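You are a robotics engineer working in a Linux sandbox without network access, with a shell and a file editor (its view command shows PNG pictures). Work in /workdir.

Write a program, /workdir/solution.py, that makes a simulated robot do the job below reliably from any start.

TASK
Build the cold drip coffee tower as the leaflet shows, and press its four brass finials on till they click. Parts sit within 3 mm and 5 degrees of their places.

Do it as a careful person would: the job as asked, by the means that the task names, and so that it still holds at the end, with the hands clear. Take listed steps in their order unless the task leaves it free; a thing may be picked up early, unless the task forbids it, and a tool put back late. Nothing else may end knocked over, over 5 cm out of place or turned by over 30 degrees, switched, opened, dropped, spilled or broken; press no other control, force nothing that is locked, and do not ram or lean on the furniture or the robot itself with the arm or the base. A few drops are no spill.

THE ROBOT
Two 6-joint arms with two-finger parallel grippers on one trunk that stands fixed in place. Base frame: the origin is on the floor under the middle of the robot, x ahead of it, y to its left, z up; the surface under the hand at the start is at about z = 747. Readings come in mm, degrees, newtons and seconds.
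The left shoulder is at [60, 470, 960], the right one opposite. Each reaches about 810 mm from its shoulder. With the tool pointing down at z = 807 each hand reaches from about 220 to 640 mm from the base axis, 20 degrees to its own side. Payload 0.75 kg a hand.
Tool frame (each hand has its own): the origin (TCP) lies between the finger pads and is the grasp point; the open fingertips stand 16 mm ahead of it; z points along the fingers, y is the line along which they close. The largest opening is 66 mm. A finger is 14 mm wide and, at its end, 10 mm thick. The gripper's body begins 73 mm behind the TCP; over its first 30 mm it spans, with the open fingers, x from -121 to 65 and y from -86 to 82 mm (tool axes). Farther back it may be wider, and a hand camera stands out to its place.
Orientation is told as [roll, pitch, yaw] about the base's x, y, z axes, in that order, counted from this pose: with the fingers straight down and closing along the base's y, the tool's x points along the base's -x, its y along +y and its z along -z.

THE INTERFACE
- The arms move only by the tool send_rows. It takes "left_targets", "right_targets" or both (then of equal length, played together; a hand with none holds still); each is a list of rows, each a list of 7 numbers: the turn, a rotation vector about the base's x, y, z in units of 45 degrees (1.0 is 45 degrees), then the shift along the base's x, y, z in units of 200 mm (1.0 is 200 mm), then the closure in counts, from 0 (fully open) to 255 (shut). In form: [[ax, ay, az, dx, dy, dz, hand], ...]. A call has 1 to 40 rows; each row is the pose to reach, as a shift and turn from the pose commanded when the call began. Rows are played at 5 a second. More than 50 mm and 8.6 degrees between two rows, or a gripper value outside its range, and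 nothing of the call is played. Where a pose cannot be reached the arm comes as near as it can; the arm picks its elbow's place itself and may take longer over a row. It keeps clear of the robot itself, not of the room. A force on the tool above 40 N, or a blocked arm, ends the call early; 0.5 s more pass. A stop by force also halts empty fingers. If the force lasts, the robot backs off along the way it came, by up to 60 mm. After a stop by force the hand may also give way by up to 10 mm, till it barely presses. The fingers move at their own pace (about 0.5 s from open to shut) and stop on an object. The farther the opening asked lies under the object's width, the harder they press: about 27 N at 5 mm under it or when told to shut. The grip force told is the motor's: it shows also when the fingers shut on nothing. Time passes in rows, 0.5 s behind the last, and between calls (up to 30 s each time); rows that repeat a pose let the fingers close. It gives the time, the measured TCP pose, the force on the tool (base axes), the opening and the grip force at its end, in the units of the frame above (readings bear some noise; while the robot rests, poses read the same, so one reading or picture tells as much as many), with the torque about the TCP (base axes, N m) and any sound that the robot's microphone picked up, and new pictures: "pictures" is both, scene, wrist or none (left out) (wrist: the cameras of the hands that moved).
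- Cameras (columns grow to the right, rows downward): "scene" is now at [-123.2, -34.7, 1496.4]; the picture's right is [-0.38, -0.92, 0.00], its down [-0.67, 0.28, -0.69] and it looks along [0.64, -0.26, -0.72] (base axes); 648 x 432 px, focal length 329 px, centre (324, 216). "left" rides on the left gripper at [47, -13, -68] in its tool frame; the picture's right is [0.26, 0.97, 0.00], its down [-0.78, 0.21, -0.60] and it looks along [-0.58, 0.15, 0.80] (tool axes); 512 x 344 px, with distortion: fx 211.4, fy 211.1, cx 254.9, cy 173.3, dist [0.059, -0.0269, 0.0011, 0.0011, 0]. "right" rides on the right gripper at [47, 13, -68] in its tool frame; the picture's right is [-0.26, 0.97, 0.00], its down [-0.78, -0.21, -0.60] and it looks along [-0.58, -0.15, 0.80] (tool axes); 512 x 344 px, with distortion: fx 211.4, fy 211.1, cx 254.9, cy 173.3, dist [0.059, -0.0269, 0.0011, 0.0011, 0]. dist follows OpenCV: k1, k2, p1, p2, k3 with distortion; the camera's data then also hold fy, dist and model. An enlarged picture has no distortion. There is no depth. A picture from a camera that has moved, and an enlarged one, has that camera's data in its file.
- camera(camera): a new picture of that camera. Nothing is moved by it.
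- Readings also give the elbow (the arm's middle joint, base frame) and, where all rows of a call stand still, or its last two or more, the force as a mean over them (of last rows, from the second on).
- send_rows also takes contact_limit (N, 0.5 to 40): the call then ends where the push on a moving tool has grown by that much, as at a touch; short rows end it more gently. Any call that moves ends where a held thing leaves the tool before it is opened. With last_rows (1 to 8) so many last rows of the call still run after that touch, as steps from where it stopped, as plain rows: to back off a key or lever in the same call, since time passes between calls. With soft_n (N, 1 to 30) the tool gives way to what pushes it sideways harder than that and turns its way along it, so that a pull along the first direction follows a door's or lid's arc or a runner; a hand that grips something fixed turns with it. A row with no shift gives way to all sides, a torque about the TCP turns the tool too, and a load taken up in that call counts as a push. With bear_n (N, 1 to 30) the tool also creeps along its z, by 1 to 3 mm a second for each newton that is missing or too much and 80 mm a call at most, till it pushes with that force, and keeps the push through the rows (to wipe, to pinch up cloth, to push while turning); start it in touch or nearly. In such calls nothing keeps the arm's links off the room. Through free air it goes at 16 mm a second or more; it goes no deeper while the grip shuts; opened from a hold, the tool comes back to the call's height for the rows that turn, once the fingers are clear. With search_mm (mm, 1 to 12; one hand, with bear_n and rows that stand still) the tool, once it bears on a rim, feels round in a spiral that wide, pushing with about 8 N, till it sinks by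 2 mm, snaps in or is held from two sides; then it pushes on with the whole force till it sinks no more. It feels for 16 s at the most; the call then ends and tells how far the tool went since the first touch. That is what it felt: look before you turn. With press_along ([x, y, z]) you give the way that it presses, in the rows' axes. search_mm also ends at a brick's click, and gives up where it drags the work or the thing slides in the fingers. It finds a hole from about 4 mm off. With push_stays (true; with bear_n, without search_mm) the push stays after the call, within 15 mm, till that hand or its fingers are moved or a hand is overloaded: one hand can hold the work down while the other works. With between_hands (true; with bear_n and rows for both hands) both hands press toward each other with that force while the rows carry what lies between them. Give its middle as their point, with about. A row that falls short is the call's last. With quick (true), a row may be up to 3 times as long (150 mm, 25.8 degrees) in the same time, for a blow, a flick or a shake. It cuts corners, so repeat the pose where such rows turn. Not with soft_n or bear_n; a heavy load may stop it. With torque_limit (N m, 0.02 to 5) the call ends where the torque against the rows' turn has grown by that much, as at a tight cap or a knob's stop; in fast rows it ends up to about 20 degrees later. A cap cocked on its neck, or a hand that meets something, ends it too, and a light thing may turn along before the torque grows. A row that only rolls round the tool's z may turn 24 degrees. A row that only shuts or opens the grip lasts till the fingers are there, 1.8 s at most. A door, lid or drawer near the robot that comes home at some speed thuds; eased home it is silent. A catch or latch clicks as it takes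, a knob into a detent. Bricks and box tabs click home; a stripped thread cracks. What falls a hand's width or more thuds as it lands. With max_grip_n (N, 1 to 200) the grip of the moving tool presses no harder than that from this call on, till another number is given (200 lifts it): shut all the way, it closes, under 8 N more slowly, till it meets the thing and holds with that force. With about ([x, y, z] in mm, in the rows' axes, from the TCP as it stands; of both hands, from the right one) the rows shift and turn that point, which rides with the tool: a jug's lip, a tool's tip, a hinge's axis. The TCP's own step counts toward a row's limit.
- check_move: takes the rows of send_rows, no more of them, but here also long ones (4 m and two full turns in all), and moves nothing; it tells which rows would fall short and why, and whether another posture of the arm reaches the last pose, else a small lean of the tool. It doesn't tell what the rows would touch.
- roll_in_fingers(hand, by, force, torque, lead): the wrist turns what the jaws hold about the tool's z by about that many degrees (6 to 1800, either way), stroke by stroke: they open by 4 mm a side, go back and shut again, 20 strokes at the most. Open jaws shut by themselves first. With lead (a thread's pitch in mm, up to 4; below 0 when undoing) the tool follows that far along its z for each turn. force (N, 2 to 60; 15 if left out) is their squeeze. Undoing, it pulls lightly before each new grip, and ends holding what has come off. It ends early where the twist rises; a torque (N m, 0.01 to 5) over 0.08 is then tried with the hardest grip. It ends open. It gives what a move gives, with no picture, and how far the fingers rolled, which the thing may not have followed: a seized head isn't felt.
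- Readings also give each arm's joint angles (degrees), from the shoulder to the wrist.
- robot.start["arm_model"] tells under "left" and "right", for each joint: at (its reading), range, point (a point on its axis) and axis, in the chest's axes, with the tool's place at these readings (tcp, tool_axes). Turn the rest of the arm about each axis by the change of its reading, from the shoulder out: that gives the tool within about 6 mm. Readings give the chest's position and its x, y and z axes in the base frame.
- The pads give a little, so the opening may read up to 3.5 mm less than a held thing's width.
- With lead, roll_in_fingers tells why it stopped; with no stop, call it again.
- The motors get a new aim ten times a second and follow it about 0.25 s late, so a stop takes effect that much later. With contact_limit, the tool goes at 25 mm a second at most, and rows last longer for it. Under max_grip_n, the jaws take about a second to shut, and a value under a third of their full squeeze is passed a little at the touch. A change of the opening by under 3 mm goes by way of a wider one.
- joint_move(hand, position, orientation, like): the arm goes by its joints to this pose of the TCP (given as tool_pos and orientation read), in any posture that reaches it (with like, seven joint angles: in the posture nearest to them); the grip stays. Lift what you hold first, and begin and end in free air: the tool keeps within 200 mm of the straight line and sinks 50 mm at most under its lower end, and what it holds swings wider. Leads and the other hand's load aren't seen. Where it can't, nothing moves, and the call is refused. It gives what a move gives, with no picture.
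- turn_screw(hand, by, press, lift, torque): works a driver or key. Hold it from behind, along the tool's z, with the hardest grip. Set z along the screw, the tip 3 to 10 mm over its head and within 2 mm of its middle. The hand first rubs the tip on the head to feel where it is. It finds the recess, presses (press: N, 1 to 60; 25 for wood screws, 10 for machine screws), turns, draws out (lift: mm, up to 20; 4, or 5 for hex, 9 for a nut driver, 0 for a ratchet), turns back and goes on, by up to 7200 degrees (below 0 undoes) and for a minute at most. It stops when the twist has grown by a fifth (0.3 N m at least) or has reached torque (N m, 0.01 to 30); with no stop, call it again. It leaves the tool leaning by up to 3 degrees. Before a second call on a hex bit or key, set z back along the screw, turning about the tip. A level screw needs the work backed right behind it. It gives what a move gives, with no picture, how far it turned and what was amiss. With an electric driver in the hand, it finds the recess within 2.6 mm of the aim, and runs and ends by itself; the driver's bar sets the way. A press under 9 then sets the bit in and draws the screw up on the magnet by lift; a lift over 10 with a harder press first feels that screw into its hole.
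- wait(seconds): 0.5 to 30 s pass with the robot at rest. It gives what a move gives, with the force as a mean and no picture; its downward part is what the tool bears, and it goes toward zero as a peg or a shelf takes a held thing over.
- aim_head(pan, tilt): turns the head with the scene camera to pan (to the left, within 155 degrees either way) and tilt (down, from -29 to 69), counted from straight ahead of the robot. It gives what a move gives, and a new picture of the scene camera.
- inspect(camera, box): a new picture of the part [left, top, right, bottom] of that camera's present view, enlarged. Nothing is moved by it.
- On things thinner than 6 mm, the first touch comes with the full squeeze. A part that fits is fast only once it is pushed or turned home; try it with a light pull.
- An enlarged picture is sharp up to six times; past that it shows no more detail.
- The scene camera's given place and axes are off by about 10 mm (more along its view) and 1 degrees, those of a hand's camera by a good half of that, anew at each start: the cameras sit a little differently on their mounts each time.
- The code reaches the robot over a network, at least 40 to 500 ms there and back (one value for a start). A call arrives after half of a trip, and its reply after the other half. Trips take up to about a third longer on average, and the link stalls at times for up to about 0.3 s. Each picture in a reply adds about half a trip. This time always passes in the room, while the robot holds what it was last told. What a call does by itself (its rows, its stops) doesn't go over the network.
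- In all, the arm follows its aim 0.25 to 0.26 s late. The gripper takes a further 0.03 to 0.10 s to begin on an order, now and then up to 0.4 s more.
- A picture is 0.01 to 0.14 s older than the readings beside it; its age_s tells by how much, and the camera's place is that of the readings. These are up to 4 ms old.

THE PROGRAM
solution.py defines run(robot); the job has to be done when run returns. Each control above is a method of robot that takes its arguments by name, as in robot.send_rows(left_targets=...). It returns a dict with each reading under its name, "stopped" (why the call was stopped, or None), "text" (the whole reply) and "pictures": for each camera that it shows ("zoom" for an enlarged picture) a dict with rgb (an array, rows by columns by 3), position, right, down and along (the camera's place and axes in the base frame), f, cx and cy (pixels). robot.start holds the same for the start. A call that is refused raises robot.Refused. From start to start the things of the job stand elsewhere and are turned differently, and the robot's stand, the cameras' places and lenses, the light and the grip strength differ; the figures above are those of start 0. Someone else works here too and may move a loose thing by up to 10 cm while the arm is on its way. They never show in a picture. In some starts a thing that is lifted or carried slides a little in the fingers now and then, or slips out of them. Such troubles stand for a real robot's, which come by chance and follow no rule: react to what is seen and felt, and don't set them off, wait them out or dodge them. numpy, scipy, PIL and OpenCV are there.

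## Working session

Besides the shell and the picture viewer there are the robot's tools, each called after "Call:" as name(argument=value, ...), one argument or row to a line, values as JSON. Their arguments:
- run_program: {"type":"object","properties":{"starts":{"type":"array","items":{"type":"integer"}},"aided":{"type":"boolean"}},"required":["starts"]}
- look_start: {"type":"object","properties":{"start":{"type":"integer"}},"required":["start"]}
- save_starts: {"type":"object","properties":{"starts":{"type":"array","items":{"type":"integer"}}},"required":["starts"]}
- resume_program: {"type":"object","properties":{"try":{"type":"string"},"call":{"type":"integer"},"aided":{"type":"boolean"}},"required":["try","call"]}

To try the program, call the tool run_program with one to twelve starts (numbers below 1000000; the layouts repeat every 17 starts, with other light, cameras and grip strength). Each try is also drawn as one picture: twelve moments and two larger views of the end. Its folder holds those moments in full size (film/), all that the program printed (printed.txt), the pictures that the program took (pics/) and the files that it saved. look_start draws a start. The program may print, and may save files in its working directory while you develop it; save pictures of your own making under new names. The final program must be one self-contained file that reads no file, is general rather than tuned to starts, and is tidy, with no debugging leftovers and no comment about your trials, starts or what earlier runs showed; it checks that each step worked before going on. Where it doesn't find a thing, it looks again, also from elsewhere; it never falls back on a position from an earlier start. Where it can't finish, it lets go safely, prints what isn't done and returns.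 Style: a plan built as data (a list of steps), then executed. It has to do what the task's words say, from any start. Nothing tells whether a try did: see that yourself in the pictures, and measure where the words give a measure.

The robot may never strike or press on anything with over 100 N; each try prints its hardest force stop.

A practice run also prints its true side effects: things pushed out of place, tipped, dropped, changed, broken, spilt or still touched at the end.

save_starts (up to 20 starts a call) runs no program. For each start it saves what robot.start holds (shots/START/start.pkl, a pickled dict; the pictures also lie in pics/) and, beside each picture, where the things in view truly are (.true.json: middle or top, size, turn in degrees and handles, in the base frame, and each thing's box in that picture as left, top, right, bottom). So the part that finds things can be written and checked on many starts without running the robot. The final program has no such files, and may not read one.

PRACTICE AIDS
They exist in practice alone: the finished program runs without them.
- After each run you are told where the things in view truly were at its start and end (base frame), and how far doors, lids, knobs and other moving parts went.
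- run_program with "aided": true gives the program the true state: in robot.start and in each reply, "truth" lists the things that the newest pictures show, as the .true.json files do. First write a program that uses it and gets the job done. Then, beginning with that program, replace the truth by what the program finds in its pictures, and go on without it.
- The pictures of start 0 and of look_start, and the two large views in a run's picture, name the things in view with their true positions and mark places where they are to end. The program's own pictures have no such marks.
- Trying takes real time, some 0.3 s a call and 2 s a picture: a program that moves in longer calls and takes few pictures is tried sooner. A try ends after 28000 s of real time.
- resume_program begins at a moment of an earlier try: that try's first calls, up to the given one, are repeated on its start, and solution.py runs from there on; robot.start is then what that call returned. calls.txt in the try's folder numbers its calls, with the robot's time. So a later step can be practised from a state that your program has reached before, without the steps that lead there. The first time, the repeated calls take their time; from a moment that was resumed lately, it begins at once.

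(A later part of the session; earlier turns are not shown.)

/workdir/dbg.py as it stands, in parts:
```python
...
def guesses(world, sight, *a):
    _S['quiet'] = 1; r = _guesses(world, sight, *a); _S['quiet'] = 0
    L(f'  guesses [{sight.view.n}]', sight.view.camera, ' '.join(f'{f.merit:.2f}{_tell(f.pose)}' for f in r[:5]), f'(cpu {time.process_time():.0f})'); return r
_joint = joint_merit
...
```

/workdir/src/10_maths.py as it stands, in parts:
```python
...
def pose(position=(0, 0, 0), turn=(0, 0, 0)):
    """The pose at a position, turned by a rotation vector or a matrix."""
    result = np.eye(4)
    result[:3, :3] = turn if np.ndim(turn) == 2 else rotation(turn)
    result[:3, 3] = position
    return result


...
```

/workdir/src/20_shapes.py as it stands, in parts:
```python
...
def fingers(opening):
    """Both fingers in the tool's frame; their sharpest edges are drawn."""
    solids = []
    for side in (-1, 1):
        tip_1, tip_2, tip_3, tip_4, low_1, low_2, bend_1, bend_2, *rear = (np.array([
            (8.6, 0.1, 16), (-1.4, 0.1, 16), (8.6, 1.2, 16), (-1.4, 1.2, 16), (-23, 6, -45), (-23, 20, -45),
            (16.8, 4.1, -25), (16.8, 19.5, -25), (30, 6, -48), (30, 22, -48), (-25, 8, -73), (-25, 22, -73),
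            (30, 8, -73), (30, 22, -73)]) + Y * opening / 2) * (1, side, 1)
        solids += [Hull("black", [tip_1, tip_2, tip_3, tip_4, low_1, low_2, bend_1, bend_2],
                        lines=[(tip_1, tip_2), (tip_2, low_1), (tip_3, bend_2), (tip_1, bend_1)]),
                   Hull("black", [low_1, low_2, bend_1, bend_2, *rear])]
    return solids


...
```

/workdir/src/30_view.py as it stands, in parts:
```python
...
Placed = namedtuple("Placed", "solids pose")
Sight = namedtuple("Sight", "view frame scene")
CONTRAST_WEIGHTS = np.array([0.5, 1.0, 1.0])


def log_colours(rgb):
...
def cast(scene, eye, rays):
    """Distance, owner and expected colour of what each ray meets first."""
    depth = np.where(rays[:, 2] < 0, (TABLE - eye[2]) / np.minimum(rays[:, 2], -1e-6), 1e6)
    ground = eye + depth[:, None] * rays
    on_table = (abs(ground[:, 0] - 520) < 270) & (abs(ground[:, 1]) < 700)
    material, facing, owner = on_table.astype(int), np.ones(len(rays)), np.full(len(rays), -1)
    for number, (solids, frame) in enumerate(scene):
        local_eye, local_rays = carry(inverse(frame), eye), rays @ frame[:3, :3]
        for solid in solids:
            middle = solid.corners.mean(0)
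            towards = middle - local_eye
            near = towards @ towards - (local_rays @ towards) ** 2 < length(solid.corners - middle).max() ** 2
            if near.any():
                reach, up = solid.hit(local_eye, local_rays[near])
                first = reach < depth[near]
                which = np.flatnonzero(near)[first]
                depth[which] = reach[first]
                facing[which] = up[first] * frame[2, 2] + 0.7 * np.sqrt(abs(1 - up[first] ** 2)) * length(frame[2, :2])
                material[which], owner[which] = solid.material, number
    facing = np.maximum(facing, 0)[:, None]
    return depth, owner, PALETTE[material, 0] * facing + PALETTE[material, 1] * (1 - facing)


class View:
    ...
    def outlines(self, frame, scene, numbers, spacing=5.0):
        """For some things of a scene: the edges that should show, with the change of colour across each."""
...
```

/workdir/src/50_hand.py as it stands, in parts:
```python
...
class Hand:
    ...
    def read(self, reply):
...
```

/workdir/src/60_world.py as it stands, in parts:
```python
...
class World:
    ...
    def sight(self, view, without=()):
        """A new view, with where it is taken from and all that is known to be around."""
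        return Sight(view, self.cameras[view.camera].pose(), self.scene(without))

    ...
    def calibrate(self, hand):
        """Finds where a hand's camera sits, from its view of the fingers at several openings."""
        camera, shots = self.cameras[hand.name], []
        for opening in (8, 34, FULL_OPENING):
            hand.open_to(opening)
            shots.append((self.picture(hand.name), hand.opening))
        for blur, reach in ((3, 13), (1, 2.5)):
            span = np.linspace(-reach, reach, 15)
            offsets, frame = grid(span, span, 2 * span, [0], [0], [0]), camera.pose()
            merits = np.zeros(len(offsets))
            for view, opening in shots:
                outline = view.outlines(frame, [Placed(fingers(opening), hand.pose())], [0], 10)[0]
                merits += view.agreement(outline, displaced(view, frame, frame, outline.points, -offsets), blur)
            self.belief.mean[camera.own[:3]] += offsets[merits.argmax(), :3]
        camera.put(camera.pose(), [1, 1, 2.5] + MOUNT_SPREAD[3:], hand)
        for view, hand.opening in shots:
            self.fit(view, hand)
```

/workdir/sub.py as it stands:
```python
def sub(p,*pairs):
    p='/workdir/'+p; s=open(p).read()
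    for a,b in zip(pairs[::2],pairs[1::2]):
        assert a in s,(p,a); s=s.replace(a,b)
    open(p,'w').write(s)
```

```bash
cd /workdir; python3 - <<'E'
exec(open('/workdir/sub.py').read())
sub('src/20_shapes.py', '''(16.8, 4.1, -25), (16.8, 19.5, -25), (30, 6, -48), (30, 22, -48), (-25, 8, -73), (-25, 22, -73),
            (30, 8, -73), (30, 22, -73)])''', '''(16.8, 4.1, -25), (16.8, 19.5, -25), (24.5, 6.3, -43.5), (24.5, 22, -43.5), (-25, 8, -73), (-25, 22, -73),
            (15, 10, -73), (15, 22, -73)])''')
sub('src/30_view.py', "first = reach < depth[near]", "first = (reach < depth[near]) & (reach > NEAREST_SHOWN)",
 'CONTRAST_WEIGHTS = np.array([0.5, 1.0, 1.0])\n', 'CONTRAST_WEIGHTS = np.array([0.5, 1.0, 1.0])\nNEAREST_SHOWN = 8\n')
sub('src/60_world.py', '''                outline = view.outlines(frame, [Placed(fingers(opening), hand.pose())], [0], 10)[0]
                merits += view''', '''                for outline in view.outlines(frame, [Placed(fingers(opening), hand.pose())], [0], 10).values():
                    merits += view''')
sub('dbg.py', "{sight.view.n}", "{getattr(sight.view, \"n\", 0)}")
E
python3 /tmp/cal2.py; grep -E "^>> (p|b|s|f|in)|==|!!|heard|guesses|force|Refus|REFUS" runs/039_start233/log.txt | cut -c1-200 | awk '/bring finials/{f=1} f' | head -90; cat runs/039_start233/printed.txt
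```

```text
[ 32.72 -14.61 -58.95]
[ 34.45 -11.17 -52.48]
[ 35.16  10.58 -63.11]
>> bring finials (cpu 353)
>> pick finial left tilt 46 h 3 jaw 33.4 cost 4.6 at [628.9  46.6 747.2] (cpu 358)
>> place finial seat [465.8 -37.6 958.8] (cpu 359)
#754 t1502 send l x36 p[ 599.9   46.6 1038.3] F[-16.1  11.   -4.4] g0.0 25.8 stopped in row 18 (left hand): the held thing left the tool; the commanded pose is now the measured one ['heard: thud', 'st
!! Setback in place the left arm was stopped: stopped in row 18 (left hand): the held thing left the tool; the commanded pose is now the measured one
!! Setback in bring the left arm was stopped: stopped in row 18 (left hand): the held thing left the tool; the commanded pose is now the measured one
>> find_again finial (cpu 360)
  guesses [760] scene 0.04[466. -38. 959.]L0 0.00[ 605.   46. 1015.]L3 (cpu 366)
  guesses [763] left 0.72[694. 231. 756.]L90 0.70[689. 224. 747.]L0 0.63[680. 222. 756.]L90 0.19[428.  86. 968.]L90 0.16[433.  78. 968.]L90 (cpu 381)
>> pin_down [687.1 222.3 755.7]
  guesses [765] scene 0.70[692. 231. 756.]L90 0.59[682. 219. 756.]L90 0.48[687. 226. 747.]L0 0.00[ 605.   46. 1015.]L3 0.00[466. -38. 959.]L0 (cpu 382)
  guesses [768] left 0.56[693. 231. 756.]L90 0.38[685. 215. 756.]L90 0.35[689. 226. 747.]L0 0.34[683. 227. 756.]L90 0.00[ 605.   46. 1015.]L3 (cpu 384)
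  guesses [771] left 0.00[ 605.   46. 1015.]L3 0.00[466. -38. 959.]L0 (cpu 386)
  == pinned True [692. 230. 754.]L87
>> bring finials (cpu 387)
>> pick finial left tilt 28 h 3 jaw 33.4 cost 5.2 at [294.6 209.7 746.4] (cpu 393)
#795 t1610 send l x4 p[290.3 208.7 772.1] F[-6.3  5.7  5.7] g35.8 2.4 stopped in row 3 (left hand): the force on the tool passed its limit at 44 N (the readings are from after the stop); the commanded
!! Setback in pick the left arm was stopped: stopped in row 3 (left hand): the force on the tool passed its limit at 44 N (the readings are from after the stop); the commanded pose is now the measured
!! Setback in bring the left arm was stopped: stopped in row 3 (left hand): the force on the tool passed its limit at 44 N (the readings are from after the stop); the commanded pose is now the measure
>> bring finials (cpu 394)
>> pick finial left tilt 28 h 3 jaw 33.4 cost 5.5 at [291.8 136.6 745.9] (cpu 398)
#815 t1646 send l x4 p[283.8 136.7 771.7] F[-0.6 -1.2 -1. ] g36.8 0.1 stopped in row 4 (left hand): the force on the tool passed its limit at 40 N (the readings are from after the stop); the commanded
!! Setback in pick the left arm was stopped: stopped in row 4 (left hand): the force on the tool passed its limit at 40 N (the readings are from after the stop); the commanded pose is now the measured
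!! Setback in bring the left arm was stopped: stopped in row 4 (left hand): the force on the tool passed its limit at 40 N (the readings are from after the stop); the commanded pose is now the measure
>> bring finials (cpu 399)
>> pick finial left tilt 35 h 3 jaw 33.4 cost 6.8 at [283.  134.5 746.7] (cpu 405)
>> place finial seat [465.8 -37.6 958.8] (cpu 406)
  == held finial q0.50 part-seat [-3.3 -4.3 23.2] lean 4.7 corr [ 0.7 -3.1 -0.8  3.7 -3.5 -0. ]
  == held finial q0.41 part-seat [-0.6 -0.7 14.6] lean 0.4 corr [ 0.7 -3.2 -0.9  4.  -3.7 -0. ]
#852 t1717 send l x11 p[462.9 -38.5 984.9] F[ 5.8 -8.2 16.4] g15.9 29.9  ['heard: snap', 'stops so far: 2, the hardest at 44 N']
  == FREE finial q0.84 part-seat [-3.4  0.6  4.3] lean 1.9 corr [-0.5  3.2  4.3 -0.8 -1.7  0. ]
  == FREE finial q0.79 part-seat [ 0.7  0.7 -0.1] lean 1.5 corr [ 0.9 -0.5 -0.1 -1.  -1.  -0.1]
>> bring finials (cpu 413)
>> pick finial left tilt 20 h 3 jaw 33.4 cost 4.0 at [286.9 207.6 746.9] (cpu 415)
#879 t1763 send l x5 p[288.6 208.5 772.1] F[-0.8  2.8  4.8] g35.8 2.4 stopped in row 4 (left hand): the force on the tool passed its limit at 46 N (the readings are from after the stop); the commanded
!! Setback in pick the left arm was stopped: stopped in row 4 (left hand): the force on the tool passed its limit at 46 N (the readings are from after the stop); the commanded pose is now the measured
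!! Setback in bring the left arm was stopped: stopped in row 4 (left hand): the force on the tool passed its limit at 46 N (the readings are from after the stop); the commanded pose is now the measure
>> bring finials (cpu 416)
>> pick finial left tilt 28 h 3 jaw 33.4 cost 5.7 at [287.4 208.1 747. ] (cpu 419)
#897 t1794 send l x8 p[288.3 209.6 771.2] F[ 3.8 -2.2  0.7] g30.1 0.1 stopped in row 2 (left hand): the force on the tool passed its limit at 40 N (the readings are from after the stop); the commanded
!! Setback in pick the finial is not where it was
!! Setback in bring the finial is not where it was
>> find_again finial (cpu 419)
  guesses [905] scene 0.73[295. 209. 747.]L0 0.65[287. 208. 747.]L0 0.64[286. 205. 756.]L90 0.63[301. 212. 756.]L90 0.12[339.  51. 892.]L90 (cpu 424)
>> pin_down [294.5 209.5 757.4]
  guesses [906] scene 0.73[294. 209. 747.]L0 0.51[301. 212. 756.]L90 0.49[286. 205. 756.]L90 0.26[287. 208. 747.]L0 0.00[370. -40. 958.]L0 (cpu 426)
  guesses [909] left 0.67[296. 210. 747.]L0 0.36[302. 202. 756.]L90 0.32[287. 218. 756.]L90 0.06[287. 208. 747.]L0 0.00[370. -40. 958.]L0 (cpu 427)
  guesses [913] right 0.70[295. 209. 747.]L0 0.47[297. 216. 756.]L90 0.46[291. 200. 756.]L90 0.06[287. 208. 747.]L0 0.00[370. -40. 958.]L0 (cpu 430)
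  == pinned True [294. 209. 747.]L0
>> bring finials (cpu 432)
>> pick finial left tilt 20 h 3 jaw 33.4 cost 7.0 at [294.4 209.  747. ] (cpu 437)
>> place finial seat [369.8 -39.5 958.3] (cpu 438)
  == held finial q0.70 part-seat [-0.8 -2.2 23.9] lean 1.3 corr [ 2.3 -2.8 -0.7 -3.2 -0.2  0.1]
  == held finial q0.66 part-seat [ 0.4 -0.7 16.2] lean 0.3 corr [ 2.2 -2.9 -0.7 -3.3 -0.3  0.1]
#951 t1918 send l x6 p[368.8 -40.3 985.7] F[  8.  -13.3   2.7] g16.7 32.8  ['heard: snap', 'stops so far: 4, the hardest at 46 N']
  == FREE finial q0.71 part-seat [-0.3 -0.3  1.2] lean 1.6 corr [ 0.   0.2  1.3 -1.7 -0.   0.2]
>> bring finials (cpu 445)
>> pick finial left tilt 10 h 3 jaw 33.4 cost 7.3 at [276.5 304.  746.8] (cpu 447)
#970 t1951 send l x4 p[275.4 308.8 771.8] F[-5.2  4.5  4.5] g37.5 3.4 stopped in row 4 (left hand): the force on the tool passed its limit at 40 N (the readings are from after the stop); the commanded
!! Setback in pick the left arm was stopped: stopped in row 4 (left hand): the force on the tool passed its limit at 40 N (the readings are from after the stop); the commanded pose is now the measured
!! Setback in bring the left arm was stopped: stopped in row 4 (left hand): the force on the tool passed its limit at 40 N (the readings are from after the stop); the commanded pose is now the measure
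>> bring finials (cpu 449)
>> in_the_way finial (cpu 451)
>> pick finial left tilt 10 h 3 jaw 33.4 cost 11.0 at [272.4 309.9 746.9] (cpu 453)
#984 t1976 send l x4 p[272.9 310.7 771.7] F[-2.8  0.8  4. ] g35.3 1.1 stopped in row 3 (left hand): the force on the tool passed its limit at 46 N (the readings are from after the stop); the commanded
!! Setback in pick the left arm was stopped: stopped in row 3 (left hand): the force on the tool passed its limit at 46 N (the readings are from after the stop); the commanded pose is now the measured
!! Setback in bring the left arm was stopped: stopped in row 3 (left hand): the force on the tool passed its limit at 46 N (the readings are from after the stop); the commanded pose is now the measure
>> bring finials (cpu 454)
>> in_the_way finial (cpu 456)
>> pick finial left tilt 10 h 3 jaw 33.4 cost 13.0 at [272.4 310.  746.7] (cpu 458)
#996 t1998 send l x4 p[273.  310.  771.5] F[-1.5  0.3  3.2] g36.1 1.8 stopped in row 4 (left hand): the force on the tool passed its limit at 40 N (the readings are from after the stop); the commanded
!! Setback in pick the left arm was stopped: stopped in row 4 (left hand): the force on the tool passed its limit at 40 N (the readings are from after the stop); the commanded pose is now the measured
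!! Setback in bring the left arm was stopped: stopped in row 4 (left hand): the force on the tool passed its limit at 40 N (the readings are from after the stop); the commanded pose is now the measure
>> bring finials (cpu 458)
>> in_the_way finial (cpu 461)
>> pick finial left tilt 10 h 3 jaw 33.4 cost 14.8 at [272.4 309.9 746.8] (cpu 462)
#1013 t2027 send l x4 p[274.8 310.4 771.8] F[-3.8  0.4  6.4] g35.5 1.4 stopped in row 3 (left hand): the force on the tool passed its limit at 44 N (the readings are from after the stop); the commande
!! Setback in pick the left arm was stopped: stopped in row 3 (left hand): the force on the tool passed its limit at 44 N (the readings are from after the stop); the commanded pose is now the measured
!! Setback in bring the left arm was stopped: stopped in row 3 (left hand): the force on the tool passed its limit at 44 N (the readings are from after the stop); the commanded pose is now the measure
>> bring finials (cpu 463)
>> in_the_way finial (cpu 465)
>> pick finial left tilt 10 h 3 jaw 33.4 cost 16.8 at [272.4 309.9 746.7] (cpu 466)
#1027 t2051 send l x4 p[273.7 309.5 771.5] F[-4.3  2.2  4.2] g35.9 1.6 stopped in row 3 (left hand): the force on the tool passed its limit at 41 N (the readings are from after the stop); the commande
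!! Setback in pick the left arm was stopped: stopped in row 3 (left hand): the force on the tool passed its limit at 41 N (the readings are from after the stop); the commanded pose is now the measured
!! Setback in bring the left arm was stopped: stopped in row 3 (left hand): the force on the tool passed its limit at 41 N (the readings are from after the stop); the commanded pose is now the measure
>> bring finials (cpu 467)
>> in_the_way finial (cpu 469)
>> pick finial left tilt 10 h 3 jaw 33.4 cost 18.7 at [272.4 309.9 746.7] (cpu 470)
#1041 t2075 send l x4 p[274.5 309.7 771.4] F[-1.1 -1.5  7.2] g38.0 0.1 stopped in row 3 (left hand): the force on the tool passed its limit at 42 N (the readings are from after the stop); the commande
!! Setback in pick the left arm was stopped: stopped in row 3 (left hand): the force on the tool passed its limit at 42 N (the readings are from after the stop); the commanded pose is now the measured
Setback: the plate won't go in.
Setback: the chamber is not where it was.
Setback: the left arm was stopped: stopped in row 18 (left hand): the held thing left the tool; the commanded pose is now the measured one.
The finial has slipped out.
Setback: the left arm was stopped: stopped in row 3 (left hand): the force on the tool passed its limit at 44 N (the readings are from after the stop); the commanded pose is now the measured one.
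Setback: the left arm was stopped: stopped in row 4 (left hand): the force on the tool passed its limit at 40 N (the readings are from after the stop); the commanded pose is now the measured one.
Setback: the left arm was stopped: stopped in row 4 (left hand): the force on the tool passed its limit at 46 N (the readings are from after the stop); the commanded pose is now the measured one.
Setback: the finial is not where it was.
Setback: the left arm was stopped: stopped in row 4 (left hand): the force on the tool passed its limit at 40 N (the readings are from after the stop); the commanded pose is now the measured one.
Setback: the left arm was stopped: stopped in row 3 (left hand): the force on the tool passed its limit at 46 N (the readings are from after the stop); the commanded pose is now the measured one.
Setback: the left arm was stopped: stopped in row 4 (left hand): the force on the tool passed its limit at 40 N (the readings are from after the stop); the commanded pose is now the measured one.
Setback: the left arm was stopped: stopped in row 3 (left hand): the force on the tool passed its limit at 44 N (the readings are from after the stop); the commanded pose is now the measured one.
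Setback: the left arm was stopped: stopped in row 3 (left hand): the force on the tool passed its limit at 41 N (the readings are from after the stop); the commanded pose is now the measured one.
Setback: the left arm was stopped: stopped in row 3 (left hand): the force on the tool passed its limit at 42 N (the readings are from after the stop); the commanded pose is now the measured one.
Giving up, as there were too many setbacks. Not done: finials, water jar, lid, needle.
calls 1043 t 2083.2 cpu 471 MB 183
```

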